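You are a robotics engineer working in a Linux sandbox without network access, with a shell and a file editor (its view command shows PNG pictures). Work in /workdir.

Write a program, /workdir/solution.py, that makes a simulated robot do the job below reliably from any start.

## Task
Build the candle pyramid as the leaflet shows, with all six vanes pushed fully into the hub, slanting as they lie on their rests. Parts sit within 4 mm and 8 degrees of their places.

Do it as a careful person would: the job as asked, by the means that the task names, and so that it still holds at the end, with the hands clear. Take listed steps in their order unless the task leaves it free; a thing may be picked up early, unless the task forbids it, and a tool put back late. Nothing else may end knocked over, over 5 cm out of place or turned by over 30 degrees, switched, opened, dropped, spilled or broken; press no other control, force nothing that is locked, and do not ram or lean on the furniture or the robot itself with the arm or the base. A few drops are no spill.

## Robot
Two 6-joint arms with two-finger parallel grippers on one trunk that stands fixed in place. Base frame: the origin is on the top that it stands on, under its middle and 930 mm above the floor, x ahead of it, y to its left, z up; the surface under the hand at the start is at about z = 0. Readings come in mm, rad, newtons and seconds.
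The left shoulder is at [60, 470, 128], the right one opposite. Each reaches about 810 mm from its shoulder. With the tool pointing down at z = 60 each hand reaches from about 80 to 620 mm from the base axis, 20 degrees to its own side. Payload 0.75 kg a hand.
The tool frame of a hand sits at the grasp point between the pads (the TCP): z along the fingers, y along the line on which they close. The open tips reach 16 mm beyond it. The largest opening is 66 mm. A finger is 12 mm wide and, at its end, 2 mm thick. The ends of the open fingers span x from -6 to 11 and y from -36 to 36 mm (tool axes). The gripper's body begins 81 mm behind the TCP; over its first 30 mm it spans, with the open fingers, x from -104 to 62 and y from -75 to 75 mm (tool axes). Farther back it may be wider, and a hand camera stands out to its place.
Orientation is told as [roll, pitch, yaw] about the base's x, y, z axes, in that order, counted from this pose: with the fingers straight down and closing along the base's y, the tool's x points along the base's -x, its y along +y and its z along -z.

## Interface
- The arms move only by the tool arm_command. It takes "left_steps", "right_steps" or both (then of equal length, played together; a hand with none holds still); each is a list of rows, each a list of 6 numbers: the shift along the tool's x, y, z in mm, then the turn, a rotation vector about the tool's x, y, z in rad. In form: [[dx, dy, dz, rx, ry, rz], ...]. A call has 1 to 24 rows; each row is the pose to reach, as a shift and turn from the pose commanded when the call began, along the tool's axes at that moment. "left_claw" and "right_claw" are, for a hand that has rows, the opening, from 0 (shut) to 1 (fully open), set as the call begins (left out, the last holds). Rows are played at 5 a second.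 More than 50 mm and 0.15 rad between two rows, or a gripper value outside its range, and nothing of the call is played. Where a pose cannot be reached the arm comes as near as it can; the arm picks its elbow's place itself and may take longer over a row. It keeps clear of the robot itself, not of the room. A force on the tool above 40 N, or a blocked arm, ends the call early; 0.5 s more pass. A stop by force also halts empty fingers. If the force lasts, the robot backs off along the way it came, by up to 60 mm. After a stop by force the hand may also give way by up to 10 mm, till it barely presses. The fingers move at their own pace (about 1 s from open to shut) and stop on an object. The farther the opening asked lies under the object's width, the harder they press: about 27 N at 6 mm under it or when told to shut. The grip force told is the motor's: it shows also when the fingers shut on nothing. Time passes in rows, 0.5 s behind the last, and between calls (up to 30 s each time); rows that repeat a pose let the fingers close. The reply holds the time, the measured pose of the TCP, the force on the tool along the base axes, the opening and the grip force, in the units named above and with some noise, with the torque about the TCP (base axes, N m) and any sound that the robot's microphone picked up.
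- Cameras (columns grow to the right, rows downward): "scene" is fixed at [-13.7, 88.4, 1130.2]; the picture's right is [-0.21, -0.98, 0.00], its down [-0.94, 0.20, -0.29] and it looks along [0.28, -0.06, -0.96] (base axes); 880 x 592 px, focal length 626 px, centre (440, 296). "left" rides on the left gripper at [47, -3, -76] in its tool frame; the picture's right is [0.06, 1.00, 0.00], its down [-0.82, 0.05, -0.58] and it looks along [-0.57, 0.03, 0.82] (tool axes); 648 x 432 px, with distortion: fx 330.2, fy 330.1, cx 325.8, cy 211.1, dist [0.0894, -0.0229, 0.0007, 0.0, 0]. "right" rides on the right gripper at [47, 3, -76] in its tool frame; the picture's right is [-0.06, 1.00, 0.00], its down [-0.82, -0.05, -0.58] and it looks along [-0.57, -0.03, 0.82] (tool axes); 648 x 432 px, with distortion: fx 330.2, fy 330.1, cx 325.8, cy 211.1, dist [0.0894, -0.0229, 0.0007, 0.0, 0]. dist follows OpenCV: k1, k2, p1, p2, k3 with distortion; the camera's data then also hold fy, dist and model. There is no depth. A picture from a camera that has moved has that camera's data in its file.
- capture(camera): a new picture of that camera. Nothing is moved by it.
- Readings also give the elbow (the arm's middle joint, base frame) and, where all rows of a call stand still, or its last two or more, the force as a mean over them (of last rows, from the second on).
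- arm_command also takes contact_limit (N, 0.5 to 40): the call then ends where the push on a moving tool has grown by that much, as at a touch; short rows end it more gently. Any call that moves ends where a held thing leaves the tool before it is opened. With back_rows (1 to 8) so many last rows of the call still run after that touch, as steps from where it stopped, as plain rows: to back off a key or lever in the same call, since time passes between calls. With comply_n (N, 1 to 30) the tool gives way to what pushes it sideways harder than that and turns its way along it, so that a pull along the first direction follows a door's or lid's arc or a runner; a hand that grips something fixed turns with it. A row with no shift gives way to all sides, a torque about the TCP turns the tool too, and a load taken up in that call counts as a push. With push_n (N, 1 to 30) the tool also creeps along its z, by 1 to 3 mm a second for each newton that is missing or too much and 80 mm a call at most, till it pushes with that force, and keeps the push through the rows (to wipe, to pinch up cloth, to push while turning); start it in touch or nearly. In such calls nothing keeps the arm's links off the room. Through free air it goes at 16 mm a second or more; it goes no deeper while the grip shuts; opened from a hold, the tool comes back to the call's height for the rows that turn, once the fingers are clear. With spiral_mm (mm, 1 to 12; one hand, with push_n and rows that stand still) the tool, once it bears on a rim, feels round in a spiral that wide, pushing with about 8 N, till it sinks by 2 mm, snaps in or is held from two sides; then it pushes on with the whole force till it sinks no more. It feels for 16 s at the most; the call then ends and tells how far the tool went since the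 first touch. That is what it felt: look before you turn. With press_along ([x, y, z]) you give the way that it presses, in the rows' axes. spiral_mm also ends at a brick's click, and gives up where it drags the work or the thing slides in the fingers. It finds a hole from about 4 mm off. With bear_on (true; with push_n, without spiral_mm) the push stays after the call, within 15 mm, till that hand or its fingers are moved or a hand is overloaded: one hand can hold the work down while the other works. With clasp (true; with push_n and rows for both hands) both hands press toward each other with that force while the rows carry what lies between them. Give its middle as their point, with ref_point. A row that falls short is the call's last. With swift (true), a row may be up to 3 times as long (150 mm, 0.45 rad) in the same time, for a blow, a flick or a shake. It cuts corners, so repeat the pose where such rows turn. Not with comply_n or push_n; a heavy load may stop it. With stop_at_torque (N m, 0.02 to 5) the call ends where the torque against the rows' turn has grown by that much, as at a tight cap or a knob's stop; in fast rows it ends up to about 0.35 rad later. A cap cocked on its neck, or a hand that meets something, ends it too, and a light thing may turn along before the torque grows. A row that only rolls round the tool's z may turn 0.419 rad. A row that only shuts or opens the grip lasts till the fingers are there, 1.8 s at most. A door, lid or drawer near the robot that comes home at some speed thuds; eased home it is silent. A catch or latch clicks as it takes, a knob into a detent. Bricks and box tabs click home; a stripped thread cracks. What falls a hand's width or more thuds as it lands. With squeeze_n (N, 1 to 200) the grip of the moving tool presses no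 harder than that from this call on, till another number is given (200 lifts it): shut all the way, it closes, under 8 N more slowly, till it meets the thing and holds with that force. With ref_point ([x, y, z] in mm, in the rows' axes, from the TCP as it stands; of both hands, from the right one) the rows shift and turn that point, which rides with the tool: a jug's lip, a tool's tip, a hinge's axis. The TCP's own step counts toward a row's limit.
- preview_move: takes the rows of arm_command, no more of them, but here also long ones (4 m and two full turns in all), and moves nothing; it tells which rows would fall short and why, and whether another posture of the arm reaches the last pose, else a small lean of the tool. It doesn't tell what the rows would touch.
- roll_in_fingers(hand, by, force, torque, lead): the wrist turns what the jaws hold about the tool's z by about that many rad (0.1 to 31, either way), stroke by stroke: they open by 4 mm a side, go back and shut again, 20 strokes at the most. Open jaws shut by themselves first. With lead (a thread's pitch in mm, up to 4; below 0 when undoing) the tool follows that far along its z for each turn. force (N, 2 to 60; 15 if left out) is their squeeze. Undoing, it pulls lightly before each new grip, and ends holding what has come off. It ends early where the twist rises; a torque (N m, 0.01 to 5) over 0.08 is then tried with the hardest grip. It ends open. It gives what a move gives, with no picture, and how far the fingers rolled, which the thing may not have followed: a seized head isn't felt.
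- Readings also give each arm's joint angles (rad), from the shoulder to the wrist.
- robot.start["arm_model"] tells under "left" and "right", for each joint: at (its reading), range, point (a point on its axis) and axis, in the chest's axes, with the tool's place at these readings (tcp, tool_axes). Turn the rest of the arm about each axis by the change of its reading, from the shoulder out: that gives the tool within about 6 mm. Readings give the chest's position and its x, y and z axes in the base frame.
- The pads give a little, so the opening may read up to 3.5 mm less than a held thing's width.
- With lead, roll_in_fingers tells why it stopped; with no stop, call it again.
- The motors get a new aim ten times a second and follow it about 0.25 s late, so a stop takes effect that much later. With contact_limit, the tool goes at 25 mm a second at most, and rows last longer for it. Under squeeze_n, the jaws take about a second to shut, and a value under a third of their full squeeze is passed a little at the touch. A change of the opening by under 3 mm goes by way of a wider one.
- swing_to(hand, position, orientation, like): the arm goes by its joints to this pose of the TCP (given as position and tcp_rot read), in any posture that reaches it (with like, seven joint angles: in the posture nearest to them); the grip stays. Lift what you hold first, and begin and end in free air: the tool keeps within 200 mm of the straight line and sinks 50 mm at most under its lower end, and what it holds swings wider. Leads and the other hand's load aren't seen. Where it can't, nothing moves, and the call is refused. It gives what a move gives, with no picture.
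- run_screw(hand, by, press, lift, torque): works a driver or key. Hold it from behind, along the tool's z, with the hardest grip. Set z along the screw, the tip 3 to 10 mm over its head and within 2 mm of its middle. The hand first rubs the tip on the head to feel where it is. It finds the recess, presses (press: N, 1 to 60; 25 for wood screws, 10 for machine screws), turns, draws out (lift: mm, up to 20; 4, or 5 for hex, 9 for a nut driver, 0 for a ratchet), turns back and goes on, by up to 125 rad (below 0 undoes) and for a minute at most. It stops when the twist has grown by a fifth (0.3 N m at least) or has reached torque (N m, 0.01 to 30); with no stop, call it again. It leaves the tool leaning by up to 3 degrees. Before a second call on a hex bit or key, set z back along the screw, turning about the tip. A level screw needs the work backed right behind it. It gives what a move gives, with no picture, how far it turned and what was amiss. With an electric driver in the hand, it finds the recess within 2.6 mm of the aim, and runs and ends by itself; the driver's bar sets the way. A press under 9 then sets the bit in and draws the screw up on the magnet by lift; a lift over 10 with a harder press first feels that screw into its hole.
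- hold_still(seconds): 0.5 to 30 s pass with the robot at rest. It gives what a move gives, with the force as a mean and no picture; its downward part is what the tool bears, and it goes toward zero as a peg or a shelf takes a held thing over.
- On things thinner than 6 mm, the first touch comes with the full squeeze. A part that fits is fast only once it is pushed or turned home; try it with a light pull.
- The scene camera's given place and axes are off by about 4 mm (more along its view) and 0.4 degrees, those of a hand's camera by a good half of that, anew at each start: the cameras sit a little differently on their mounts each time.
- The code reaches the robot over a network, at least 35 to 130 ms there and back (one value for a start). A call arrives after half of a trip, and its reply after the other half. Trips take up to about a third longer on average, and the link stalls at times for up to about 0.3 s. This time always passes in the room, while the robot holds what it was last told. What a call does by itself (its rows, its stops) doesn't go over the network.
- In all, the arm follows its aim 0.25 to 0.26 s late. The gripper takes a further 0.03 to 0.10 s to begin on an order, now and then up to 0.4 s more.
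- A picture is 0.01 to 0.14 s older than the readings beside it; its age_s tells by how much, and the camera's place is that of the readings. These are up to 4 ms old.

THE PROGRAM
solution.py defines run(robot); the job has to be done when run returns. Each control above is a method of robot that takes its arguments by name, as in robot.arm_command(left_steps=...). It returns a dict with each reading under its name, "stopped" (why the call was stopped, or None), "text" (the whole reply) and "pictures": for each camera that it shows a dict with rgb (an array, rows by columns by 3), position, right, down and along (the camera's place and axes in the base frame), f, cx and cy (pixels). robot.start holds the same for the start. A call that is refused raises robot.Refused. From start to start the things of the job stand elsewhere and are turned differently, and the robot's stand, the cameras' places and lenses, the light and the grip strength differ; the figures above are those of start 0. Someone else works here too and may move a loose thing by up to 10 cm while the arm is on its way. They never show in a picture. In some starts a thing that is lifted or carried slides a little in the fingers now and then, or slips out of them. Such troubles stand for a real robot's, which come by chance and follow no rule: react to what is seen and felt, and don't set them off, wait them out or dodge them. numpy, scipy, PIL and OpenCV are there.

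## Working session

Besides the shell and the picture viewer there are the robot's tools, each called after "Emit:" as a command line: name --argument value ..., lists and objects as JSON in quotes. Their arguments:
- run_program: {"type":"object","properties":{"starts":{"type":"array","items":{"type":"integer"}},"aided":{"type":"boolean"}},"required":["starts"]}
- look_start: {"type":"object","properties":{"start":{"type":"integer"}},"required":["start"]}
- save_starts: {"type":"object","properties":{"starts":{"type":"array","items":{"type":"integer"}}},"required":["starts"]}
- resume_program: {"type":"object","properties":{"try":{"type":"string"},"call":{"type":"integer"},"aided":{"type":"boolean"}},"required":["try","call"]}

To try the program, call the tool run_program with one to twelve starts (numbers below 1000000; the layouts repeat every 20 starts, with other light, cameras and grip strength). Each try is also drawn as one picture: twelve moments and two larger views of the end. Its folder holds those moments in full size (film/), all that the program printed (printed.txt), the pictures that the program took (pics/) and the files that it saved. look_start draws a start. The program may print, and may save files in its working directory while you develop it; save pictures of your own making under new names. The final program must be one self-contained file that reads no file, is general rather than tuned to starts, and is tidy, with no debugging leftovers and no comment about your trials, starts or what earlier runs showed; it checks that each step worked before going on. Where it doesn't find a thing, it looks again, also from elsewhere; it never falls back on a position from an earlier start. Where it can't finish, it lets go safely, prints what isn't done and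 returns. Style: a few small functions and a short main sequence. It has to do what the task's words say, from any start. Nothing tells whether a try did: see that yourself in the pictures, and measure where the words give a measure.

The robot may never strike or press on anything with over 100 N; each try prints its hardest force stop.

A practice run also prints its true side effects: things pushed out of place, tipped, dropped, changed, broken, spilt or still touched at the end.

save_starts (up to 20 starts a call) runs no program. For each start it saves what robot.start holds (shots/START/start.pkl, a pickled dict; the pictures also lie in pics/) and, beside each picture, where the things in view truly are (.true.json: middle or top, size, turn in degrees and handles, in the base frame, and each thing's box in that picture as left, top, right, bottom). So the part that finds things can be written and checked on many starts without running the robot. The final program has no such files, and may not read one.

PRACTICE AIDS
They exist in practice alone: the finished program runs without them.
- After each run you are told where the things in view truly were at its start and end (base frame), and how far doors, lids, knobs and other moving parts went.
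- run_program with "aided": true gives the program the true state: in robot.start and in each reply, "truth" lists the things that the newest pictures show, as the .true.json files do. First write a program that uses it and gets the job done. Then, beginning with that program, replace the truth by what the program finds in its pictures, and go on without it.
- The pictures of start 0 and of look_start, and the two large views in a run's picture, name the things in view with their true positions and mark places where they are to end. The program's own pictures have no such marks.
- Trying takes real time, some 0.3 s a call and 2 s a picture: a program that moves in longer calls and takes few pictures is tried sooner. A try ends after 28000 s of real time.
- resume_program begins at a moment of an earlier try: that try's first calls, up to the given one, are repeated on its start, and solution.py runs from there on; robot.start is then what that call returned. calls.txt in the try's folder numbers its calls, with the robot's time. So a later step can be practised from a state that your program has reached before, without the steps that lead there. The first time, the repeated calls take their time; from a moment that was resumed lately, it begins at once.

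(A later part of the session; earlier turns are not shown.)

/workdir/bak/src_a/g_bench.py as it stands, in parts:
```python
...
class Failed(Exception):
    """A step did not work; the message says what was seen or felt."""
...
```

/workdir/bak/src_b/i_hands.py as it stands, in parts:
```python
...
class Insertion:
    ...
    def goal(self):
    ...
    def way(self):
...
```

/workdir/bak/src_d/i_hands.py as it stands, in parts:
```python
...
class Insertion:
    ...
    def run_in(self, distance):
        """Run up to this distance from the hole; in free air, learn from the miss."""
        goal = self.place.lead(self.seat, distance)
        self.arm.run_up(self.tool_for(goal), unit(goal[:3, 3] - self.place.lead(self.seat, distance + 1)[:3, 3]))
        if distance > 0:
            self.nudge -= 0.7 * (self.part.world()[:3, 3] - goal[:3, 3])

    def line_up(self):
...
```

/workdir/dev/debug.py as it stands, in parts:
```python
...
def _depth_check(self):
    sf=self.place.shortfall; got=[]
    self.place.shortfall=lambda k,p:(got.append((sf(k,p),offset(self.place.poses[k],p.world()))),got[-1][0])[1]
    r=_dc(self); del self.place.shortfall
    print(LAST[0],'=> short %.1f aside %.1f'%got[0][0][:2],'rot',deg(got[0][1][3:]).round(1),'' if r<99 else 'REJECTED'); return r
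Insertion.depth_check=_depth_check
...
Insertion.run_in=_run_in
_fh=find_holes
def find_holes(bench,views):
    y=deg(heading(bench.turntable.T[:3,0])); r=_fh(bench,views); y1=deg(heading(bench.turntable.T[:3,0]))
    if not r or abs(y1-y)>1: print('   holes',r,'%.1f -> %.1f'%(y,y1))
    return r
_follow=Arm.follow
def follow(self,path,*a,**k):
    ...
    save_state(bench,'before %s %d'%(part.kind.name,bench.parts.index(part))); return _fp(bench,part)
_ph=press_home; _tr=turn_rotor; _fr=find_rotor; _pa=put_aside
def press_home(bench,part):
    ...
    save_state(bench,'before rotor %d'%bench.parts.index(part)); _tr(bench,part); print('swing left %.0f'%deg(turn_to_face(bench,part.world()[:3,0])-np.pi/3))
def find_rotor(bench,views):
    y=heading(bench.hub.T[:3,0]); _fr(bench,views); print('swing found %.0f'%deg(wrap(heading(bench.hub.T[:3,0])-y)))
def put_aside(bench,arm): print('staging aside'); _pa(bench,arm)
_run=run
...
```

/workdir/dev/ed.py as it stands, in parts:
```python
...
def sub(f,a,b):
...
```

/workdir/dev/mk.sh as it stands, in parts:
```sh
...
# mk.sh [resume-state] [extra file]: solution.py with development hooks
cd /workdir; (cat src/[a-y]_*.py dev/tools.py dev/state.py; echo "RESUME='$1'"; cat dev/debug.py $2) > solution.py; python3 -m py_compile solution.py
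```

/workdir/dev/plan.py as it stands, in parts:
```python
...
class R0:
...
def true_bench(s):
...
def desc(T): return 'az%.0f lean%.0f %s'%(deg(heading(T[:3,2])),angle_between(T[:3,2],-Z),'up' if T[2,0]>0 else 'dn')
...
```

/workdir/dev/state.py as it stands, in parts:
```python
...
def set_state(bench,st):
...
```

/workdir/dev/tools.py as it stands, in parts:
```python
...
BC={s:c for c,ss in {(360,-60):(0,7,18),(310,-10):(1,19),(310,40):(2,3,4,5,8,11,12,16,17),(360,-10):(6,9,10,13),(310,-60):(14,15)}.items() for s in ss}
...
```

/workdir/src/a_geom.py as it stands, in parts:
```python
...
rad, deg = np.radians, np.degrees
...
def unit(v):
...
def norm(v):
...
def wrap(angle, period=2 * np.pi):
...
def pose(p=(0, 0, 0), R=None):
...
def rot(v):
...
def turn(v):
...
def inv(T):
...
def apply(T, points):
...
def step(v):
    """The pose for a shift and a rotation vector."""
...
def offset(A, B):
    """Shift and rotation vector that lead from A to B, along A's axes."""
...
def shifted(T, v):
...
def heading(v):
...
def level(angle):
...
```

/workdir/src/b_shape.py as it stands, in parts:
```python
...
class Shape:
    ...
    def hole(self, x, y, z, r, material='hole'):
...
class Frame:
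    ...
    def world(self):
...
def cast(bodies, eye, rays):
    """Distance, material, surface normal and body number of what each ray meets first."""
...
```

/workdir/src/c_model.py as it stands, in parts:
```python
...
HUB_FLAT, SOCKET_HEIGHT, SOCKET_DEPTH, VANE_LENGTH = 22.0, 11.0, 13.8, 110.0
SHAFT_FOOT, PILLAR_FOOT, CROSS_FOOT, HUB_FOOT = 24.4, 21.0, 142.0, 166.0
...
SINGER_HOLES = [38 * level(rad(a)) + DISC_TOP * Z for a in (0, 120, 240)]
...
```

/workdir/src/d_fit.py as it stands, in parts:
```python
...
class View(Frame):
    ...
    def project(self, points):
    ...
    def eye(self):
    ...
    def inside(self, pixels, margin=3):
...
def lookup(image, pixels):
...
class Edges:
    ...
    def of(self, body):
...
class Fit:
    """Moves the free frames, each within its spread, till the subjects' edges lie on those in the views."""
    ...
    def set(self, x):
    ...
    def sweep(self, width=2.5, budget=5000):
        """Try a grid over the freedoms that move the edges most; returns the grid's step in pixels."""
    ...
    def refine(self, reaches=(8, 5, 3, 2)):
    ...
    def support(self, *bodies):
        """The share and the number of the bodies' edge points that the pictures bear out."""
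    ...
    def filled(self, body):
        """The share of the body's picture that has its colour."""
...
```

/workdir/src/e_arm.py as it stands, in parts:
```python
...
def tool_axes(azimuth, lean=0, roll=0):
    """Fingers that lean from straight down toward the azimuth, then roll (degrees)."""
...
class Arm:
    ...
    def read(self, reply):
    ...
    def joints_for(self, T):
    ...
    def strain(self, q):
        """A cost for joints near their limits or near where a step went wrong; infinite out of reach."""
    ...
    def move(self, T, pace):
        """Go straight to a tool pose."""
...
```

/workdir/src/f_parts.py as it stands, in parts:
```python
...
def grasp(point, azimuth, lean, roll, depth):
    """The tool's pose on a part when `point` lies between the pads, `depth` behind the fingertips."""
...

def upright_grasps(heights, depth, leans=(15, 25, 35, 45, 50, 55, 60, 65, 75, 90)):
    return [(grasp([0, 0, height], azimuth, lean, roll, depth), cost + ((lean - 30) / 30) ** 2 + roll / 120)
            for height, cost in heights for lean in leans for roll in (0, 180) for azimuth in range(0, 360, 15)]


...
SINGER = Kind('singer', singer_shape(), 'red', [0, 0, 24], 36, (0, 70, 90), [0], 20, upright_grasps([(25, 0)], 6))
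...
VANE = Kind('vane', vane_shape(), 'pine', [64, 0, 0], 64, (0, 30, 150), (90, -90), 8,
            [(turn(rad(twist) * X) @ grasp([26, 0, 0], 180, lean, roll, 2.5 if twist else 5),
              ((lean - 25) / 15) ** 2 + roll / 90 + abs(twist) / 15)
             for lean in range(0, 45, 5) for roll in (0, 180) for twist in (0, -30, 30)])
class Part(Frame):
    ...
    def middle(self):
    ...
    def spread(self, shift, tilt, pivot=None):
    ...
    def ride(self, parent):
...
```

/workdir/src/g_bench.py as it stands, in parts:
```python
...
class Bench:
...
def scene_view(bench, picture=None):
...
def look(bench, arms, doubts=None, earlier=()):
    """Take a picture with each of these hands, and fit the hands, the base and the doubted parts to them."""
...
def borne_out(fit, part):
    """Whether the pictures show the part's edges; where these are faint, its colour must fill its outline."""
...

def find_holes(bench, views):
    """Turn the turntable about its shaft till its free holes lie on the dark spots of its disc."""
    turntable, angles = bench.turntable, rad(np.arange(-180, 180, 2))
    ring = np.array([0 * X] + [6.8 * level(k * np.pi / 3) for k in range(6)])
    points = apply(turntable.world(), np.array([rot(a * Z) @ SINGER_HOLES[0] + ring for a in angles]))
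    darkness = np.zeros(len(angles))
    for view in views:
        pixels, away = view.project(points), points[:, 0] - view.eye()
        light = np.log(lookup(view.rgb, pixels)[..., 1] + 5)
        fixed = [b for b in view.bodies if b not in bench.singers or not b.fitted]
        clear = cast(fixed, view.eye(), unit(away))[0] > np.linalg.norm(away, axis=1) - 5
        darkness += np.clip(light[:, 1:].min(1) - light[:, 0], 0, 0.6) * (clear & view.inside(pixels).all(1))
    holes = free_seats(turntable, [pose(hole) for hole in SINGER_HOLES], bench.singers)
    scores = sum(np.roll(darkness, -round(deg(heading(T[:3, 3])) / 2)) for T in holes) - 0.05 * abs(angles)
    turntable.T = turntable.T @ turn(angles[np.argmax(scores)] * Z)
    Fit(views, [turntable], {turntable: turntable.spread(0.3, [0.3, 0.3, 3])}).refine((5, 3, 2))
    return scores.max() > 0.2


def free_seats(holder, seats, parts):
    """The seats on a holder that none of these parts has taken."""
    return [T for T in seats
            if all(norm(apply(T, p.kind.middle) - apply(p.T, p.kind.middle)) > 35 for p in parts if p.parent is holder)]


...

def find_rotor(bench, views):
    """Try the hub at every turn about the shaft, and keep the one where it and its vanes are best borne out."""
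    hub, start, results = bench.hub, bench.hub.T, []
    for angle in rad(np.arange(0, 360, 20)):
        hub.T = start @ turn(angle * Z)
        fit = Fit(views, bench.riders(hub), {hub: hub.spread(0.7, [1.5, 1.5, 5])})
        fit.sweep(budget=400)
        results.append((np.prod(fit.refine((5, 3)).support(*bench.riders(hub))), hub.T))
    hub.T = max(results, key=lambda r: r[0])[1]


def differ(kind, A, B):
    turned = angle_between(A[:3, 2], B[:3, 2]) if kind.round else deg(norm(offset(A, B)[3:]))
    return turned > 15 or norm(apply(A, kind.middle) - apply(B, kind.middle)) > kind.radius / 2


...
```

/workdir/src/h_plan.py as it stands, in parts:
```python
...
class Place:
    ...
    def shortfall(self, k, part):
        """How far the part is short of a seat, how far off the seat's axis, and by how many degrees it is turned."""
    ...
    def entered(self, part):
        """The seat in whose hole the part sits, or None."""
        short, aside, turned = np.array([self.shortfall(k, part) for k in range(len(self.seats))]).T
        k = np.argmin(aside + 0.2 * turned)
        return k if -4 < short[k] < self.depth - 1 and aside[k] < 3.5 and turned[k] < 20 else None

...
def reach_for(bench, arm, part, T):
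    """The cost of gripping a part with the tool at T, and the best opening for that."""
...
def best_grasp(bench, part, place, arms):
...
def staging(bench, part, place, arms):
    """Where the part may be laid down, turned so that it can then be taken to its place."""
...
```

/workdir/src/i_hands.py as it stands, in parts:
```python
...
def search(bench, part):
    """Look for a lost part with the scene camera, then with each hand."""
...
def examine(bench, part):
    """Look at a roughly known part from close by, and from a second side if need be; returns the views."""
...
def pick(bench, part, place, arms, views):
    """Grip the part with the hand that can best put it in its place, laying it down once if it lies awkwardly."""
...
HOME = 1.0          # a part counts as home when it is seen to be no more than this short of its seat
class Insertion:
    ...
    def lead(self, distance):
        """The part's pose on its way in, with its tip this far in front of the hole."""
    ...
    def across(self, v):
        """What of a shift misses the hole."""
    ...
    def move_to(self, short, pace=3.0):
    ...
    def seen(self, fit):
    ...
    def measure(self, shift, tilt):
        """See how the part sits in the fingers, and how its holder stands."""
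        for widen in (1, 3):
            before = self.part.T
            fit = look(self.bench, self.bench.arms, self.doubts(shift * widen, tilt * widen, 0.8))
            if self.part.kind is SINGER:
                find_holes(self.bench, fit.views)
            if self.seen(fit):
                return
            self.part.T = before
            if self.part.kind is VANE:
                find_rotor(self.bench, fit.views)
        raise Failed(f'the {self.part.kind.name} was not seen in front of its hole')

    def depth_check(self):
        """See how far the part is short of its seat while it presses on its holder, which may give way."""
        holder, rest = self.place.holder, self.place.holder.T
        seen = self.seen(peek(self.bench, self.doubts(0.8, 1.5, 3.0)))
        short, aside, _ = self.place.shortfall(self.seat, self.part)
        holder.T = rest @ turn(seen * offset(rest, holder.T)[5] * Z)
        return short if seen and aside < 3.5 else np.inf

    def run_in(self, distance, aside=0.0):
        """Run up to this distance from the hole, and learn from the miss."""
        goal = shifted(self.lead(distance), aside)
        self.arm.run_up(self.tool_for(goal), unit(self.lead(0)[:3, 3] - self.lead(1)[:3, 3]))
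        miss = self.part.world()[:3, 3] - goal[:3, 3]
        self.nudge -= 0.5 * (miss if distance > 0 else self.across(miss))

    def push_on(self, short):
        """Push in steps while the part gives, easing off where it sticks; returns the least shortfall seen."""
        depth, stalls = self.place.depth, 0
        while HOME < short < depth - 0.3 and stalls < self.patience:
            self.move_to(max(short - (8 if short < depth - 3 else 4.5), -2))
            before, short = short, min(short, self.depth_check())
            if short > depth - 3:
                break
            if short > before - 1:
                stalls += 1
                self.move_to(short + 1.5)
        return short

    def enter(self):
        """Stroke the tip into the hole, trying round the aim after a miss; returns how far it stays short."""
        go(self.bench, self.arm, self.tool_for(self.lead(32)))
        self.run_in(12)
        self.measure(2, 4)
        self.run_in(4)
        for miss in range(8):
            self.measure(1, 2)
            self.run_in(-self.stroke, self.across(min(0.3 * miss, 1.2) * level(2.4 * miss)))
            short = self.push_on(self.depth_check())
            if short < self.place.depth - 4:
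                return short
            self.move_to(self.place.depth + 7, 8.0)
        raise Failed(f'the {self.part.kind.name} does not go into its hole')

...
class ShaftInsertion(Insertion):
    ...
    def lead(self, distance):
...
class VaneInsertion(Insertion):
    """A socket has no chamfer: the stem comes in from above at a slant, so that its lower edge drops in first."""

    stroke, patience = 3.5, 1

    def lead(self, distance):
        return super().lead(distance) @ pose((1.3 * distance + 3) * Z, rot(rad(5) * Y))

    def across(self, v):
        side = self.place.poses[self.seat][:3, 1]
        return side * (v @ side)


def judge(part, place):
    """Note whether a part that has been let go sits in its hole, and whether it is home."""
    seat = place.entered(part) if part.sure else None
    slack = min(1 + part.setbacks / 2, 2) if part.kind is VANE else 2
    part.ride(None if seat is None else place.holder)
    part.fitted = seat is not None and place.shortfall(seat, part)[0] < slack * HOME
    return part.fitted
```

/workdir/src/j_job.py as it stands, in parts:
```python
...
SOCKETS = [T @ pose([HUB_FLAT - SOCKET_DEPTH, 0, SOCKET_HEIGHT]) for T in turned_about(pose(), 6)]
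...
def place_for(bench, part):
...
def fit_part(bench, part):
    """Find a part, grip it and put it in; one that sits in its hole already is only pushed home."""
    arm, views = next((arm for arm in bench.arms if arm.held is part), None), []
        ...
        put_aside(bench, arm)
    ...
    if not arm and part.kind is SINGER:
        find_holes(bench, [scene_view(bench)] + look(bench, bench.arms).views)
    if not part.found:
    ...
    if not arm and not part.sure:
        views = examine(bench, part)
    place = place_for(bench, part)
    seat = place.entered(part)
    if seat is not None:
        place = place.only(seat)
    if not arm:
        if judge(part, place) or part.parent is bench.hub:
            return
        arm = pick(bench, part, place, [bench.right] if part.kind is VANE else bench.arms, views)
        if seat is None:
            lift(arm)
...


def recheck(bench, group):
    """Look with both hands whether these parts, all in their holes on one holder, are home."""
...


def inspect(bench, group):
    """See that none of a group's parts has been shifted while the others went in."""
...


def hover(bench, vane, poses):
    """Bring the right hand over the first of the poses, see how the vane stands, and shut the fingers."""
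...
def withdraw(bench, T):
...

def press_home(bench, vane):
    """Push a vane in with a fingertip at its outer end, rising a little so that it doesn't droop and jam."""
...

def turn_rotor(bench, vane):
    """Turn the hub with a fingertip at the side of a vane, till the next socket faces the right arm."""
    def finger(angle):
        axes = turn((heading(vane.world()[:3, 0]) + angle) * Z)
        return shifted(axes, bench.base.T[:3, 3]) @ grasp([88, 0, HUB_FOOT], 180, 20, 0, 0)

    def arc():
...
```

```bash
cd /workdir; cat dev/ed.py; cat > /tmp/e1.py <<'EOF'
exec(open('dev/ed.py').read())
sub('f_parts.py', """grasp([26, 0, 0], 180, lean, roll, 2.5 if twist else 5),
              ((lean - 25) / 15) ** 2""", """grasp([24.5, 0, 0], 180, lean, roll, 2.5 if twist else 5),
              ((lean - 20) / 15) ** 2""")
sub('f_parts.py', "leans=(15, 25, 35, 45, 50, 55, 60, 65, 75, 90)", "leans=(15, 25, 35, 45, 50, 55, 60, 65, 75, 90, 105, 120)")
sub('h_plan.py', "aside[k] < 3.5 and turned[k] < 20", "aside[k] < 10 and turned[k] < 25")
s=open('src/g_bench.py').read()
a=s.index('def find_holes'); b=s.index('def free_seats')
s=s[:a]+'''def missing(fit, part):
    """Whether the part should show well in the pictures, and does not."""
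    return sum(e.of(part).sum() for e in fit.edges) > 40 and fit.support(part)[0] < 0.25 and fit.filled(part) < 0.5


def find_holes(turntable, views):
    """Turn the empty turntable about its shaft till its holes lie on the dark spots of its disc."""
    angles = rad(np.arange(-60, 60, 2))
    ring = np.array([0 * X] + [6.8 * level(k * np.pi / 3) for k in range(6)])
    points = apply(turntable.world(), [rot(a * Z) @ hole + ring for a in angles for hole in SINGER_HOLES])
    darkness = np.zeros(len(points))
    for view in views:
        pixels, away = view.project(points), points[:, 0] - view.eye()
        light = np.log(lookup(view.rgb, pixels)[..., 1] + 5)
        clear = cast(view.bodies, view.eye(), unit(away))[0] > np.linalg.norm(away, axis=1) - 5
        darkness += np.clip(light[:, 1:].min(1) - light[:, 0], 0, 0.6) * (clear & view.inside(pixels).all(1))
    turntable.T = turntable.T @ turn(angles[np.argmax(darkness.reshape(-1, 3).sum(1) - 0.05 * abs(angles))] * Z)
    Fit(views, [turntable], {turntable: turntable.spread(0.3, [0.3, 0.3, 3])}).refine((5, 3, 2))


def find_turn(bench, holder, views):
    """See if the turntable or the hub is turned as thought, and else try it at every turn about the shaft."""
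    riders, start = bench.riders(holder), holder.T
    if riders == [bench.turntable]:
        return find_holes(holder, views)
    results = [(12, start)]
    for angle in rad(np.arange(0, 360, 20)):
        holder.T = start @ turn(angle * Z)
        fit = Fit(views, riders, {holder: holder.spread(0.5, [1, 1, 5])})
        fit.sweep(budget=400)
        share, count = fit.refine((5, 3, 2)).support(*(riders[1:] or riders))
        results.append((share * share * count, holder.T))
        if angle == 0 and share > 0.55 and count > 40:
            break
    holder.T = max(results, key=lambda r: r[0])[1]


'''+s[b:]
a=s.index('def find_rotor'); b=s.index('def differ')
s=s[:a]+s[b:]
open('src/g_bench.py','w').write(s)
sub('i_hands.py', "find_holes(bench, views)\n            return views", "find_turn(bench, part, views)\n            return views")
sub('i_hands.py', """            if self.part.kind is SINGER:
                find_holes(self.bench, fit.views)
            if self.seen(fit):
                return
            self.part.T = before
            if self.part.kind is VANE:
                find_rotor(self.bench, fit.views)
""", """            seen = self.seen(fit)
            if self.part.kind is SINGER or self.part.kind is VANE and not seen:
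                find_turn(self.bench, self.place.holder, fit.views)
            if seen:
                return
            self.part.T = before
""")
sub('i_hands.py', '''        """See how far the part is short of its seat while it presses on its holder, which may give way."""''',
 '''        """See how far the part is short of its seat, and off its hole, while it presses on a holder that may give way."""''')
sub('i_hands.py', """        holder.T = rest @ turn(seen * offset(rest, holder.T)[5] * Z)
        return short if seen and aside < 3.5 else np.inf
""", """        miss = self.across(self.part.world()[:3, 3] - self.lead(0)[:3, 3])
        holder.T = rest @ turn(seen * offset(rest, holder.T)[5] * Z)
        return short if seen and aside < 3.5 else np.inf, seen * miss
""")
sub('i_hands.py', '''        """Run up to this distance from the hole, and learn from the miss."""
''', '''        """Run up to this distance from the hole; in free air, learn from the miss."""
''')
sub('i_hands.py', """        miss = self.part.world()[:3, 3] - goal[:3, 3]
        self.nudge -= 0.5 * (miss if distance > 0 else self.across(miss))
""", """        if distance > 0:
            self.nudge -= 0.5 * (self.part.world()[:3, 3] - goal[:3, 3])
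""")
sub('i_hands.py', "min(short, self.depth_check())", "min(short, self.depth_check()[0])")
sub('i_hands.py', "self.move_to(short + 1.5)", "self.move_to(short + 0.5)")
sub('i_hands.py', """        for miss in range(8):
            self.measure(1, 2)
            self.run_in(-self.stroke, self.across(min(0.3 * miss, 1.2) * level(2.4 * miss)))
            short = self.push_on(self.depth_check())
            if short < self.place.depth - 4:
                return short
""", """        for attempt in range(7):
            self.measure(1, 2)
            aside = self.across(min(0.25 * attempt, 1) * level(2.4 * attempt))
            self.run_in(-self.stroke, aside)
            short, miss = self.depth_check()
            short = self.push_on(short)
            if short < self.place.depth - 5.5:
                return short
            self.nudge -= 0.5 * (miss - aside)
""")
sub('i_hands.py', "stroke, patience = 3.5, 1", "stroke, patience = 3.5, 2")
s=open('src/i_hands.py').read()
s=s[:s.index('def judge')]+'''def judge(part, place):
    """Note whether a part that has been let go sits in its hole, and whether it is home or still is."""
    seat = place.entered(part) if part.sure else None
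    part.ride(None if seat is None else place.holder)
    slack, part.fitted = 1.2 if part.fitted else min(0.3 + part.setbacks / 3, 1), False
    if seat is not None:
        short = place.shortfall(seat, part)[0]
        part.T[:3, 3] = apply(place.seats[seat], -short * place.way)
        part.fitted = short < HOME + slack
    return part.fitted
'''
open('src/i_hands.py','w').write(s)

sub('j_job.py', "find_holes(bench, [scene_view(bench)] + look(bench, bench.arms).views)", "find_turn(bench, bench.turntable, [scene_view(bench)] + look(bench, bench.arms).views)")
sub('j_job.py', """        views = examine(bench, part)
    place = place_for(bench, part)
""", """        views = examine(bench, part)
    at_hub = part.kind is VANE and not arm and norm(part.world()[:3, 3] - bench.hub.middle()) < HUB_FLAT + 3
    if at_hub:
        find_turn(bench, bench.hub, views)
    place = place_for(bench, part)
""")
sub('j_job.py', """            return
        arm = pick(""", """            return
        if at_hub:
            part.sure = False
            raise Failed('a vane is at the hub but in no free socket')
        arm = pick(""")
s=open('src/j_job.py').read()
a=s.index('def recheck'); b=s.index('def inspect')
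s=s[:a]+'''def play(part):
    """How far a part may have shifted in its hole."""
    if part.kind is not VANE:
        return part.spread([0.4, 0.4, 2], 1.5, 0 * Z)
    return part.spread([2, 0.4, 0.4], 1.5, 0 * Z) if part.fitted else part.spread([3.5, 0.4, 0.4], [1.5, 4, 2], 0 * Z)


def recheck(bench, group):
    """Look with both hands whether these parts, all in their holes on one holder, are home."""
    holder, before = group[0].parent, [p.T for p in group]
    doubts = {holder: holder.spread(1, [2, 2, 6])} if isinstance(holder, Part) else {}
    doubts.update({p: play(p) for p in group})
    fit = look(bench, bench.arms, doubts)
    if holder in doubts and fit.support(*group)[0] < 0.5:
        for part, T in zip(group, before):
            part.T = T
        find_turn(bench, holder, fit.views)
        fit = look(bench, bench.arms, doubts)
    for part, T in zip(group, before):
        part.sure = not missing(fit, part)
        if part.sure and not borne_out(fit, part):
            part.T = T
        judge(part, place_for(bench, part))


'''+s[b:]
a=s.index('def press_home'); b=s.index('def turn_rotor')
s=s[:a]+'''def facing(bench, vane, angle=0.0):
    """Level axes at the foot of the shaft, with x so far round from the vane."""
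    return shifted(turn((heading(vane.world()[:3, 0]) + angle) * Z), bench.base.T[:3, 3])


def press_home(bench, vane):
    """Push a vane in with a finger at its outer end, lifting that end on the way lest the stem jam."""
    def stroke():
        x, _, z = apply(inv(facing(bench, vane)) @ vane.world(), VANE_LENGTH * X)
        home, high = apply(SOCKETS[0], VANE_LENGTH * X)[0], max(z + 6, HUB_FOOT + SOCKET_HEIGHT)
        return [facing(bench, vane) @ pose([out, 0, up], tool_axes(180, 35)) @ pose([9, 0, 4])
                for out, up in ((x + 20, z - 2), (x + 3, z - 1), (home - 4, high), (home + 20, high))]

    hover(bench, vane, stroke())
    start, touch, end, clear = stroke()
    for T, pace in ((start, 12.0), (touch, 6.0), (end, 4.0)):
        bench.right.move(T, pace)
    vane.T = min(SOCKETS, key=lambda T: norm(offset(T, vane.T)[3:])) @ turn(rad(3) * Y)
    withdraw(bench, clear)
    if not vane.fitted:
        raise Failed('a vane is not fully in after a push')


'''+s[b:]
open('src/j_job.py','w').write(s)
sub('j_job.py', """        axes = turn((heading(vane.world()[:3, 0]) + angle) * Z)
        return shifted(axes, bench.base.T[:3, 3]) @ grasp([88, 0, HUB_FOOT], 180, 20, 0, 0)
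""", """        return facing(bench, vane, angle) @ grasp([88, 0, HUB_FOOT], 180, 20, 0, 0)
""")
EOF
python3 /tmp/e1.py; cat dev/fake.py | head -150; cat dev/fk.py
```

```text
import re
def sub(f,a,b):
    f=f if '/' in f else 'src/'+f
    s=open(f).read(); assert s.count(a)==1,(f,a,s.count(a))
    open(f,'w').write(s.replace(a,b))
"Dry run on a kinematic stand-in with pictures ray-cast from the model (catches coding slips)."
import sys,os
src=open('/workdir/solution.py').read(); exec(compile(src,'solution.py','exec'))
os.makedirs('/tmp/fake'+sys.argv[1],exist_ok=True)
s=int(sys.argv[1]); st=pickle.load(open(f'/workdir/shots/{s}/start.pkl','rb'))
class Fake:
    class Refused(Exception): pass
    def __init__(f):
        f.start=st; f.b=b=Bench(f); b.stand.T=pose(-np.r_[BC[s],0]); f.t=0
        tr={}
        for c in ('scene','left','right'):
            for t in json.load(open(f'/workdir/shots/{s}/pics/000_{c}.true.json'))['things']: tr[t['name'],tuple(t['centre'])]=t
        for name,ps in (('green turntable',[b.turntable]),('vane hub',[b.hub]),('carol singer',b.singers)):
            for p,t in zip(ps,[t for t in tr.values() if t['name']==name]):
                R=rot(rad(t['yaw'])*Z)@rot(rad(t['tilt'])*Y); p.T=pose(np.array(t['centre'])-np.r_[BC[s],0]-R@(sum(p.kind.shape.bounds)/2),R); p.found=True
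        f.cmd={a.name:a.tool_reading(st) for a in b.arms}
        for a in b.arms: a.show()
    def reply(f):
        r=dict(stopped=None,text='',time=f.t)
        for a in f.b.arms:
            T=a.shoulder@links(a.q)[2]; n=a.name
            r.update({n+'_position':T[:3,3],n+'_tcp_rot':Rotation.from_matrix(T[:3,:3]@POINTING_DOWN).as_euler('xyz'),n+'_gripper_width':a.width,n+'_wrist_force':np.zeros(3),n+'_moment':np.zeros(3),n+'_gripper_force':0})
        return r
    def goto(f,a,T):
        q=joints(inv(a.shoulder)@T); sg,fr=sag_and_friction(a.q); sg,fr=sag_and_friction(q+sg); a.q=np.clip(a.q,q+sg-fr,q+sg+fr); a.show()
    def swing_to(f,hand,position,orientation):
        f.cmd[hand]=pose(position,Rotation.from_euler('xyz',orientation).as_matrix()@POINTING_DOWN); f.goto(getattr(f.b,hand),f.cmd[hand]); f.t+=1.2; return f.reply()
    def hold_still(f,seconds): f.t+=seconds; return f.reply()
    def arm_command(f,**k):
        for a in f.b.arms:
            rows=k.get(a.name+'_steps')
            if not rows: continue
            T0=last=f.cmd[a.name]; assert len(rows)<=24; f.t+=.6+.2*len(rows)
            if a.name+'_claw' in k:
                w=k[a.name+'_claw']*66; f.t+=.6
                if a.held and w>a.width:
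                    p=a.held; p.ride(None); a.held=None
                    if norm(p.T[:2,3])<90 and p.kind is not VANE: p.T[2,3]=dict(turntable=24.4,singer=38.8,pillar=21,cross=142,hub=166)[p.kind.name]
                    if p.kind is VANE: p.ride(f.b.hub)
                if w==0:
                    G=lambda p:p.shape.gap(apply(inv(p.world())@a.hand.T,PAD)[None],50)
                    p=min([p for p in f.b.parts if p.found],key=G)
                    if G(p)<5: w=p.kind.width-1.5; a.held=p; p.ride(a.hand)
                a.width=w; a.show()
            for r in rows:
                T=T0@step(np.array(r)); o=offset(last,T); assert norm(o[:3])<=50 and norm(o[3:])<=.15,o; last=T; f.goto(a,T); f.touch(a)
            f.cmd[a.name]=T
        return f.reply()
    def touch(f,a):
        p=a.held
        if not p:
            for v in f.b.vanes if a.width<1 else []:
                if v.parent is not f.b.hub: continue
                c=apply(inv(v.world())@a.hand.T,[-5.8,0,5])
                if abs(c[1])<10 and abs(c[2])<8 and 100<c[0]<110: v.T=v.T@pose(-min(110-c[0],norm(v.T[:2,3])-8.2)*X)
                elif 10<c[1]<21 and abs(c[2])<8 and 50<c[0]<100: f.b.hub.T=turn(-(21-c[1])/85*Z)@f.b.hub.T
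            return
        W=p.world()
        if p.kind is VANE:
            h=f.b.hub; r=np.hypot(*W[:2,3])
            if r<21 and abs(W[2,3]-177)<5:
                h.T=turn(wrap(heading(W[:3,0])-heading(h.T[:3,0]),np.pi/3)*Z)@h.T
                if r<11: p.T=p.T@pose((11-r)*X)
        elif np.hypot(*W[:2,3])<90:
            z=dict(turntable=24.4,singer=38.8,pillar=21,cross=142,hub=166)[p.kind.name]
            if W[2,3]<z and W[2,2]>.9: p.T=p.T@pose((z-W[2,3])*Z)
    def capture(f,camera):
        p=dict(st['pictures'][camera])
        if camera!='scene':
            a=getattr(f.b,camera); T=a.shoulder@links(a.q)[2]@a.nominal_camera
            p.update(position=T[:3,3],right=T[:3,0],down=T[:3,1],along=T[:3,2])
        v=View(p,camera_pose(p),f.b.stand,f.b.bodies()); w,h=v.size
        px=np.mgrid[0:h:2,0:w:2].reshape(2,-1).T[:,::-1]+.5
        out=[v.expect(c) for c in np.array_split(px,8)]
        col=np.vstack([shade(o[1],o[2]) for o in out]).reshape(h//2,w//2,3)
        p['rgb']=cv2.resize(np.clip(col,0,255).astype('u1'),(w,h)); return dict(pictures={camera:p},text='')
os.chdir('/tmp/fake'+sys.argv[1]); run(Fake())
import sys,re
src=open('/workdir/dev/fake.py').read().replace("os.chdir('/tmp/fake'+sys.argv[1]); run(Fake())","")
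exec(src)
os.chdir('/tmp/fake'+sys.argv[1]); f=Fake()
if RESUME:
    stt=pickle.load(open('/workdir/runs/'+RESUME,'rb')); set_state(f.b,stt)
    for a in f.b.arms:
        a.error=np.zeros(18); a.camera.T=a.nominal_camera; f.cmd[a.name]=a.shoulder@links(a.aim)[2]; a.show()
        stt['arms'][a is f.b.right].update(error=np.zeros(18),cam=a.nominal_camera)
    def load_state(b,_): set_state(b,pickle.loads(pickle.dumps(stt)))
    f.start=dict(st,**f.reply())
run(f)
```

```bash
cd /workdir; cat > /tmp/e2.py <<'EOF'
exec(open('dev/ed.py').read())
sub('i_hands.py', """    slack, part.fitted = 1.2 if part.fitted else min(0.3 + part.setbacks / 3, 1), False
""", """    slack = min(0.3 + part.setbacks / 3, 1) if part.kind is VANE and not part.fitted else 1.2
    part.fitted = False
""")
sub('dev/debug.py', "'' if r<99 else 'REJECTED'); return r", "'miss',r[1].round(1),'' if r[0]<99 else 'REJECTED'); return r")
sub('dev/debug.py', """_fh=find_holes
def find_holes(bench,views):
    y=deg(heading(bench.turntable.T[:3,0])); r=_fh(bench,views); y1=deg(heading(bench.turntable.T[:3,0]))
    if not r or abs(y1-y)>1: print('   holes',r,'%.1f -> %.1f'%(y,y1))
    return r
""", """_ft=find_turn
def find_turn(bench,h,views):
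    y=heading(h.T[:3,0]); _ft(bench,h,views); d=deg(wrap(heading(h.T[:3,0])-y))
    if abs(d)>1.5: print('   holes %s %.1f'%(h.kind.name[:3],d))
""")
sub('dev/debug.py', " _fr=find_rotor;", "")
sub('dev/debug.py', """def find_rotor(bench,views):
    y=heading(bench.hub.T[:3,0]); _fr(bench,views); print('swing found %.0f'%deg(wrap(heading(bench.hub.T[:3,0])-y)))
""", "")
sub('dev/fake.py', "if abs(c[1])<10 and abs(c[2])<8 and 100<c[0]<110: v.T=v.T@pose(-min(110-c[0],norm(v.T[:2,3])-8.2)*X)", "d=apply(inv(v.world())@a.hand.T,[-9,0,-4])\n                if abs(d[1])<10 and abs(d[2])<14 and 100<d[0]<110: v.T=v.T@pose(-min(110-d[0],norm(v.T[:2,3])-8.2)*X)")
EOF
python3 /tmp/e2.py; export OMP_NUM_THREADS=1; (python3 dev/plan.py 10 0 2 4 6 8 12 14 16 18 > /tmp/pa.txt 2>&1 &  python3 dev/plan.py 1 3 5 7 9 11 13 15 17 19 > /tmp/pb.txt 2>&1; wait); cat /tmp/pa.txt /tmp/pb.txt | cut -c1-420
```

```text
10: | tur r 0.8 (az90 lean50 dn>az45 lean25 dn) | sin r 2.1 (az180 lean30 up>az120 lean60 dn) | sin r 1.9 (az-88 lean40 up>az105 lean50 dn) | sin l 0.5 (az-68 lean35 dn>az-15 lean35 dn)
0: | tur r 1.0 (az90 lean33 dn>az90 lean45 dn) | sin r 0.7 (az121 lean35 dn>az120 lean35 dn) | sin r 0.3 (az73 lean35 dn>az105 lean35 dn) | sin r 1.2 (az-131 lean35 dn>az-15 lean35 dn)
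2: | tur l 0.8 (az-152 lean25 dn>az-120 lean25 dn) [STAGE 5.7 n16 c7.7 t2,9,3 az10 lean15 dn to [  10. -420.   10.]] | sin r 1.4 (az160 lean40 up>az105 lean50 dn) | sin r 0.6 (az-53 lean35 dn>az15 lean35 dn) | sin r 0.6 (az-33 lean35 dn>az15 lean35 dn)
4: | tur l 0.8 (az168 lean9 dn>az-120 lean35 dn) | sin r 0.8 (az143 lean35 dn>az120 lean35 dn) | sin l 0.5 (az-123 lean35 dn>az-105 lean35 dn) | sin r 0.4 (az99 lean35 dn>az120 lean35 dn)
6: | tur r 0.6 (az111 lean23 dn>az90 lean35 dn) | sin l 0.4 (az-72 lean35 dn>az-105 lean35 dn) | sin r 0.3 (az5 lean25 dn>az45 lean25 dn) | sin r 0.6 (az122 lean35 dn>az90 lean35 dn)
8: | tur l 1.0 (az157 lean23 dn>az-105 lean35 dn) | sin r 1.3 (az-88 lean40 up>az105 lean50 dn) [STAGE inf n16 c8.2 t2,9,3 az180 lean0 dn to [ 110. -320.   22.]] | sin r 1.7 (az-120 lean35 up>az135 lean55 dn) | sin r 0.6 (az-56 lean35 dn>az15 lean35 dn)
12: | tur l 1.0 (az38 lean40 dn>az-15 lean35 dn) | sin l 0.3 (az-92 lean35 dn>az-120 lean35 dn) | sin r 0.3 (az7 lean35 dn>az30 lean35 dn) | sin r 0.7 (az-66 lean35 dn>az15 lean35 dn)
14: | tur l 1.5 (az-11 lean7 up>az-30 lean25 dn) | sin r 1.9 (az90 lean40 up>az-30 lean50 dn) | sin r 1.4 (az-90 lean40 up>az150 lean50 dn) | sin r 0.4 (az-50 lean35 dn>az-15 lean35 dn)
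16: | tur r 0.4 (az37 lean25 dn>az45 lean25 dn) | sin r 0.5 (az-28 lean35 dn>az30 lean35 dn) | sin r 0.4 (az148 lean35 dn>az120 lean35 dn) | sin r 1.8 (az-90 lean35 dn>az15 lean35 dn)
18: | tur r 0.6 (az98 lean50 dn>az45 lean25 dn) | sin l 0.3 (az-44 lean35 dn>az-15 lean35 dn) | sin r 0.4 (az150 lean35 dn>az135 lean35 dn) | sin r 0.8 (az-69 lean25 dn>az45 lean25 dn)
1: | tur l 1.0 (az13 lean9 dn>az-15 lean35 dn) | sin r 0.4 (az-16 lean25 dn>az30 lean25 dn) | sin r 0.4 (az158 lean35 dn>az135 lean35 dn) | sin r 0.7 (az-80 lean35 dn>az-0 lean35 dn)
3: | tur l 0.7 (az148 lean35 dn>az-105 lean35 dn) | sin r 3.7 (az-94 lean25 up>az105 lean65 dn) | sin l 0.4 (az-134 lean35 dn>az-105 lean35 dn) | sin r 0.4 (az99 lean35 dn>az120 lean35 dn)
5: | tur l 0.6 (az3 lean22 dn>az0 lean35 dn) | sin r 0.8 (az140 lean35 dn>az120 lean35 dn) | sin r 0.4 (az147 lean35 dn>az120 lean35 dn) | sin r 0.7 (az-62 lean35 dn>az15 lean35 dn)
7: | tur l 0.7 (az-165 lean35 dn>az-90 lean35 dn) | sin r 2.8 (az90 lean35 up>az-30 lean55 dn) | sin r 0.4 (az-45 lean35 dn>az-15 lean35 dn) | sin r 0.5 (az131 lean35 dn>az135 lean35 dn)
9: | tur l 0.7 (az174 lean35 dn>az-90 lean35 dn) | sin r 0.3 (az70 lean35 dn>az105 lean35 dn) | sin r 0.6 (az169 lean35 dn>az105 lean35 dn) | sin r 0.6 (az-60 lean35 dn>az-0 lean35 dn)
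11: | tur l 1.2 (az-130 lean7 up>az-105 lean25 dn) | sin r 0.3 (az-15 lean35 dn>az30 lean35 dn) | sin r 0.3 (az105 lean35 dn>az120 lean35 dn)
13: | tur l 1.3 (az179 lean27 dn>az-90 lean35 dn) | sin r 2.2 (az-175 lean30 up>az120 lean60 dn) | sin l 0.4 (az-74 lean35 dn>az-120 lean35 dn) | sin l 0.3 (az-37 lean35 dn>az-15 lean35 dn)
15: | tur r 0.6 (az98 lean35 dn>az90 lean35 dn) | sin r 1.8 (az90 lean40 up>az-30 lean50 dn) | sin r 0.3 (az142 lean35 dn>az105 lean35 dn) | sin r 1.1 (az-150 lean35 dn>az105 lean35 dn)
17: | tur l 0.7 (az30 lean35 dn>az-0 lean35 dn) | sin r 0.3 (az101 lean35 dn>az120 lean35 dn) | sin r 0.9 (az157 lean35 dn>az120 lean35 dn) | sin r 0.6 (az-68 lean35 dn>az15 lean35 dn)
19: | tur l 0.9 (az42 lean9 dn>az-15 lean35 dn) | sin l 5.0 (az-86 lean30 up>az-0 lean60 dn) | sin r 0.5 (az167 lean35 dn>az135 lean35 dn) | sin r 1.1 (az-95 lean35 dn>az-0 lean35 dn)
```

```bash
cd /workdir; grep -n "grasp singer\|identify" runs/017_start50/printed.txt | head -8; ls runs/017_start50/S*; cat > /tmp/p50.py <<'EOF'
exec(open('/workdir/dev/plan.py').read().split("if __name__")[0]); exec(open('/workdir/dev/state.py').read())
st=pickle.load(open('/workdir/shots/0/start.pkl','rb')); b=Bench(R0(st)); set_state(b,pickle.load(open('/workdir/runs/017_start50/S0142.pkl','rb')))
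p=b.parts[3]; print(p.world().round(2), apply(inv(b.stand.T),p.middle()))
place=place_for(b,p); print(best_grasp(b,p,place,b.arms)[:2])
for a in b.arms:
    G=p.world()@p.kind.grasps; q=a.joints_for(G); c=a.strain(q)+np.where(G[:,2,2]>-.35,np.inf,0)
    for k in np.argsort(c)[:14]:
        if c[k]<np.inf: print(a.name,desc(G[k]),round(c[k],1),deg(q[k]).round(),reach_for(b,a,p,G[k]))
sp=staging(b,p,place,b.arms); print(best_grasp(b,p,sp,b.arms)[:2])
EOF
OMP_NUM_THREADS=1 python3 /tmp/p50.py
```

```text
13: identify turntable True [-122.6  244.6   13.1] tilt25.1 yaw148.2 cpu0.9
31: identify singer True [ 131.6 -387.4   10.7] tilt91.2 yaw85.2 cpu0.7
33: grasp singer right [ 131.6 -387.4   10.7] tilt91.2 yaw85.2 az90 lean16 up cost 4.0 cpu1.8
50: identify singer True [-166.1 -366.1    9.6] tilt88.5 yaw-179.2 cpu0.6
52: grasp singer left [-166.1 -366.1    9.6] tilt88.5 yaw-179.2 None cost inf cpu0.9
54: grasp singer left [-166.1 -366.1    9.6] tilt88.5 yaw-179.2 None cost inf cpu2.4
59: identify singer True [-200.6 -158.1    0.1] tilt1.1 yaw0.0 cpu0.6
61: grasp singer left [-200.6 -158.1    0.1] tilt1.1 yaw0.0 az-61 lean34 dn cost 0.5 cpu2.4
runs/017_start50/S0035.pkl
runs/017_start50/S0065.pkl
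runs/017_start50/S0101.pkl
runs/017_start50/S0106.pkl
runs/017_start50/S0139.pkl
runs/017_start50/S0142.pkl
runs/017_start50/S0145.pkl
runs/017_start50/S0148.pkl
runs/017_start50/S0151.pkl
runs/017_start50/S0154.pkl
runs/017_start50/S0157.pkl
runs/017_start50/S0160.pkl
runs/017_start50/S0163.pkl
runs/017_start50/S0166.pkl
runs/017_start50/S0169.pkl
runs/017_start50/S0172.pkl
runs/017_start50/S0175.pkl
runs/017_start50/S0178.pkl
runs/017_start50/S0181.pkl
runs/017_start50/S0184.pkl
runs/017_start50/S0187.pkl
runs/017_start50/S0190.pkl
runs/017_start50/S0193.pkl
[[  -0.03    0.03   -1.   -166.08]
 [  -0.     -1.     -0.03 -366.11]
 [  -1.     -0.      0.03    9.61]
 [   0.      0.      0.      1.  ]] [ 162.38 -374.95   10.23]
(inf, <__main__.Arm object at 0x7fd6ef9f3cb0>)
right az-123 lean65 up 0.0 [ 49.  28. 125.  -6.  92.  68.] (inf, 34)
right az-123 lean65 dn 0.0 [  50.   27.  125.   -5.   93. -112.] (inf, 34)
right az-106 lean62 up 0.0 [ 58.  24. 129. -12.  88.  72.] (inf, 34)
right az-106 lean62 dn 0.1 [  59.   24.  129.  -11.   88. -108.] (inf, 34)
right az-129 lean53 up 0.1 [ 45.  19. 130.  -4.  85.  58.] (inf, 34)
right az-129 lean53 dn 0.1 [  46.   18.  130.   -2.   85. -122.] (inf, 34)
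right az-89 lean60 up 0.2 [ 68.  21. 133. -19.  84.  77.] (inf, 34)
right az-89 lean60 dn 0.2 [  69.   21.  134.  -17.   84. -102.] (inf, 34)
right az-111 lean47 up 0.2 [ 54.  13. 134. -10.  79.  65.] (inf, 34)
right az-139 lean43 up 0.2 [ 40.  11. 135.   0.  77.  46.] (inf, 34)
right az-111 lean47 dn 0.2 [  55.   13.  135.   -9.   80. -115.] (inf, 34)
right az-139 lean43 dn 0.2 [  41.   10.  135.    1.   78. -133.] (inf, 34)
right az-72 lean61 dn 0.3 [ 78.  19. 138. -25.  81.  84.] (inf, 34)
right az-72 lean61 up 0.3 [ 79.  19. 138. -24.  81. -95.] (inf, 34)
(np.float64(13.968473861217023), <__main__.Arm object at 0x7fd6ee4c91d0>)
```

```bash
cd /workdir; cat > /tmp/p50.py <<'EOF'
exec(open('/workdir/dev/plan.py').read().split("if __name__")[0]); exec(open('/workdir/dev/state.py').read())
st=pickle.load(open('/workdir/shots/0/start.pkl','rb')); b=Bench(R0(st)); set_state(b,pickle.load(open('/workdir/runs/017_start50/S0142.pkl','rb')))
p=b.parts[3]; T0=p.T
place=place_for(b,p)
rng=np.random.default_rng(0)
sp=staging(b,p,place,b.arms)
for i in range(6):
    p.T=T0@step(np.r_[0,rng.normal(0,2.5,2),rad(rng.normal(0,4)),0,0]*(i>0))
    c,a,g=best_grasp(b,p,sp,b.arms); 
    if g is None: print('none'); continue
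    G=p.world()@g; print(round(c,1),a.name,desc(G),deg(a.joints_for(G)).round(),reach_for(b,a,p,G),a.strain(a.joints_for(G)))
p.T=T0
for a in [b.right]:
    G=p.world()@p.kind.grasps; q=a.joints_for(G); c=a.strain(q)+np.where(G[:,2,2]>-.35,np.inf,0)
    for k in np.argsort(c):
        if c[k]<np.inf and reach_for(b,a,p,G[k])[0]<np.inf: print(a.name,desc(G[k]),round(c[k],1),round(p.kind.grasp_costs[k],1),deg(q[k]).round(),reach_for(b,a,p,G[k]))
EOF
OMP_NUM_THREADS=1 python3 /tmp/p50.py; grep -h "short by\|clear of" runs/01[67]*/printed.txt | cut -c1-250 | head
```

```text
14.0 right az-179 lean16 up [ 28. -12. 150.  10.  57.  20.] (np.float64(0.32986381995692954), 34) 1.0522036757858317
13.9 right az-180 lean16 up [ 28. -12. 150.  10.  57.  21.] (np.float64(0.23002355563513793), 34) 1.0426005204643647
14.5 right az-176 lean16 up [ 28. -13. 151.   9.  58.  18.] (np.float64(0.8173907098431138), 34) 1.0932324031398308
13.7 right az-179 lean16 up [ 29. -12. 150.  10.  57.  21.] (np.float64(0.14025941208675602), 34) 1.0127237839991148
13.8 right az-174 lean16 up [ 30. -11. 149.   9.  58.  18.] (np.float64(0.23555638059798753), 34) 0.9885174017243301
13.8 right az-177 lean16 up [ 29. -12. 150.  10.  57.  20.] (np.float64(0.2434869551876974), 34) 1.0183544342873885
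right az-179 lean31 up 0.6 10.5 [ 23.   0. 143.  13.  67.  13.] (np.float64(0.3905882979454258), 34)
right az-179 lean16 up 1.1 7.8 [ 28. -12. 150.  10.  57.  20.] (np.float64(0.32986381995692954), 34)
  ! call 804 arm_command None ['right hand out of reach, approached as far as the arm can: row 2 (row 2: the arm would meet the other arm; short by 28.0 mm and 0.035 rad)']
  ! call 819 arm_command None ['right hand out of reach, approached as far as the arm can: row 2 (row 2: the arm would meet the other arm; short by 9.0 mm and 0.0 rad)']
  ! call 71 arm_command None ["right hand out of reach, approached as far as the arm can: row 11 (row 11: the arm would meet the robot's body; short by 4.0 mm and 0.122 rad)"]
  ! call 75 arm_command None ["right hand out of reach, approached as far as the arm can: row 10 (row 10: the arm would meet the robot's body; short by 7.0 mm and 0.07 rad)"]
  ! call 76 arm_command None ["right hand out of reach, approached as far as the arm can: row 12 (row 12: the arm would meet the robot's body; short by 3.0 mm and 0.035 rad)"]
  ! call 77 arm_command None ["right hand out of reach, approached as far as the arm can: row 17 (row 17: the arm would meet the robot's body; short by 5.0 mm and 0.07 rad)"]
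  ! call 79 arm_command None ['right hand out of reach, approached as far as the arm can: row 10 (row 10: joint 6 at its end (1 is at the shoulder); short by 4.0 mm and 0.07 rad)']
  ! call 84 arm_command None ['right hand out of reach, approached as far as the arm can: row 1 (row 1: joint 6 at its end (1 is at the shoulder); short by 12.0 mm and 0.122 rad)']
  ! call 86 arm_command None ['right hand out of reach, approached as far as the arm can: row 1 (row 1: joint 6 at its end (1 is at the shoulder); short by 36.0 mm and 0.017 rad)']
  ! call 92 arm_command None ['right hand out of reach, approached as far as the arm can: row 1 (row 1: joint 6 at its end (1 is at the shoulder); short by 11.0 mm and 0.122 rad)']
```

```bash
cd /workdir; ls runs/017_start57 | grep -v '^[KLS][0-9]'; cat > dev/moved.py <<'EOF'
"Which things were found elsewhere than at the layout's start?"
import sys,re,json,numpy as np
src=open('/workdir/dev/tools.py').read(); BC=eval(re.search(r'BC=(.*)',src)[1]) if False else None
exec(open('/workdir/dev/plan.py').read().split("if __name__")[0])
for run in sys.argv[1:]:
    s=int(run.split('start')[1])%20; b=true_bench(s); out=''
    for l in open(f'/workdir/runs/{run}/printed.txt'):
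        m=re.match(r' grasp (\w+) \w+ \[([^\]]*)\]',l)
        if m:
            p=np.array(m[2].split(),float); d=min([norm((q.T[:3,3]-p)[:2]) if q.T[2,2]>.8 else abs(norm(q.middle()[:2]-p[:2])-norm(q.kind.middle)) for q in b.parts if q.found and q.kind.name==m[1]]+[999])
            if d>8: out+=f' {m[1]} {d:.0f}'
    print(run,out[:200])
EOF
OMP_NUM_THREADS=1 python3 dev/moved.py $(ls runs | grep '^01[0-7]')
```

```text
calls.txt
film
film.png
log.pkl
pics
printed.txt
solution.py
010_start16 
010_start17 
011_start16 
011_start17 
016_start20  turntable 22
016_start22  pillar 109 pillar 109 pillar 109 pillar 109 pillar 109 pillar 109 pillar 109 pillar 109 pillar 109 pillar 109
016_start23 
016_start27  singer 91
016_start30  turntable 48 singer 62 singer 62
016_start36  pillar 119 pillar 198 pillar 198 pillar 273
017_start41  turntable 67 vane 130
017_start42  vane 136
017_start46  vane 138 vane 152
017_start50  turntable 48
017_start54  turntable 51 singer 114 singer 44 singer 248 singer 197 singer 190 singer 190 singer 190 singer 190 singer 190 singer 190 singer 190 singer 190 singer 190 singer 190 singer 190 singer 190 singer 190 
017_start57 
```

```bash
cd /workdir; cat > dev/moved.py <<'EOF'
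"Which loose things were found elsewhere than at the layout's start?"
exec(open('/workdir/dev/plan.py').read().split("if __name__")[0])
for run in sys.argv[1:]:
    s=int(run.split('start')[1])%20; b=true_bench(s); out=''; done=set()
    mid=lambda p,T: apply(T,sum(p.kind.shape.bounds)/2)
    for f in sorted(glob.glob(f'/workdir/runs/{run}/K*.pkl')):
        K=pickle.load(open(f,'rb'))
        for i,_ in K['doubts']:
            if i in done: continue
            done.add(i); p=b.parts[i]; m=mid(p,K['state']['parts'][i]['T'])
            d=min([norm((mid(q,q.T)-m)[:2]) for q in b.parts if q.found and q.kind is p.kind]+[999])
            if d>6: out+=f' {p.kind.name}{i} {d:.0f}'
    print(run,len(done),out[:200])
EOF
OMP_NUM_THREADS=1 python3 dev/moved.py $(ls runs | grep '^01[6-7]')
```

```text
016_start20 12 
016_start22 8 
016_start23 11 
016_start27 11 
016_start30 4 
016_start36 11 
017_start41 16 
017_start42 15 
017_start46 16 
017_start50 3 
017_start54 4 
017_start57 16 
```

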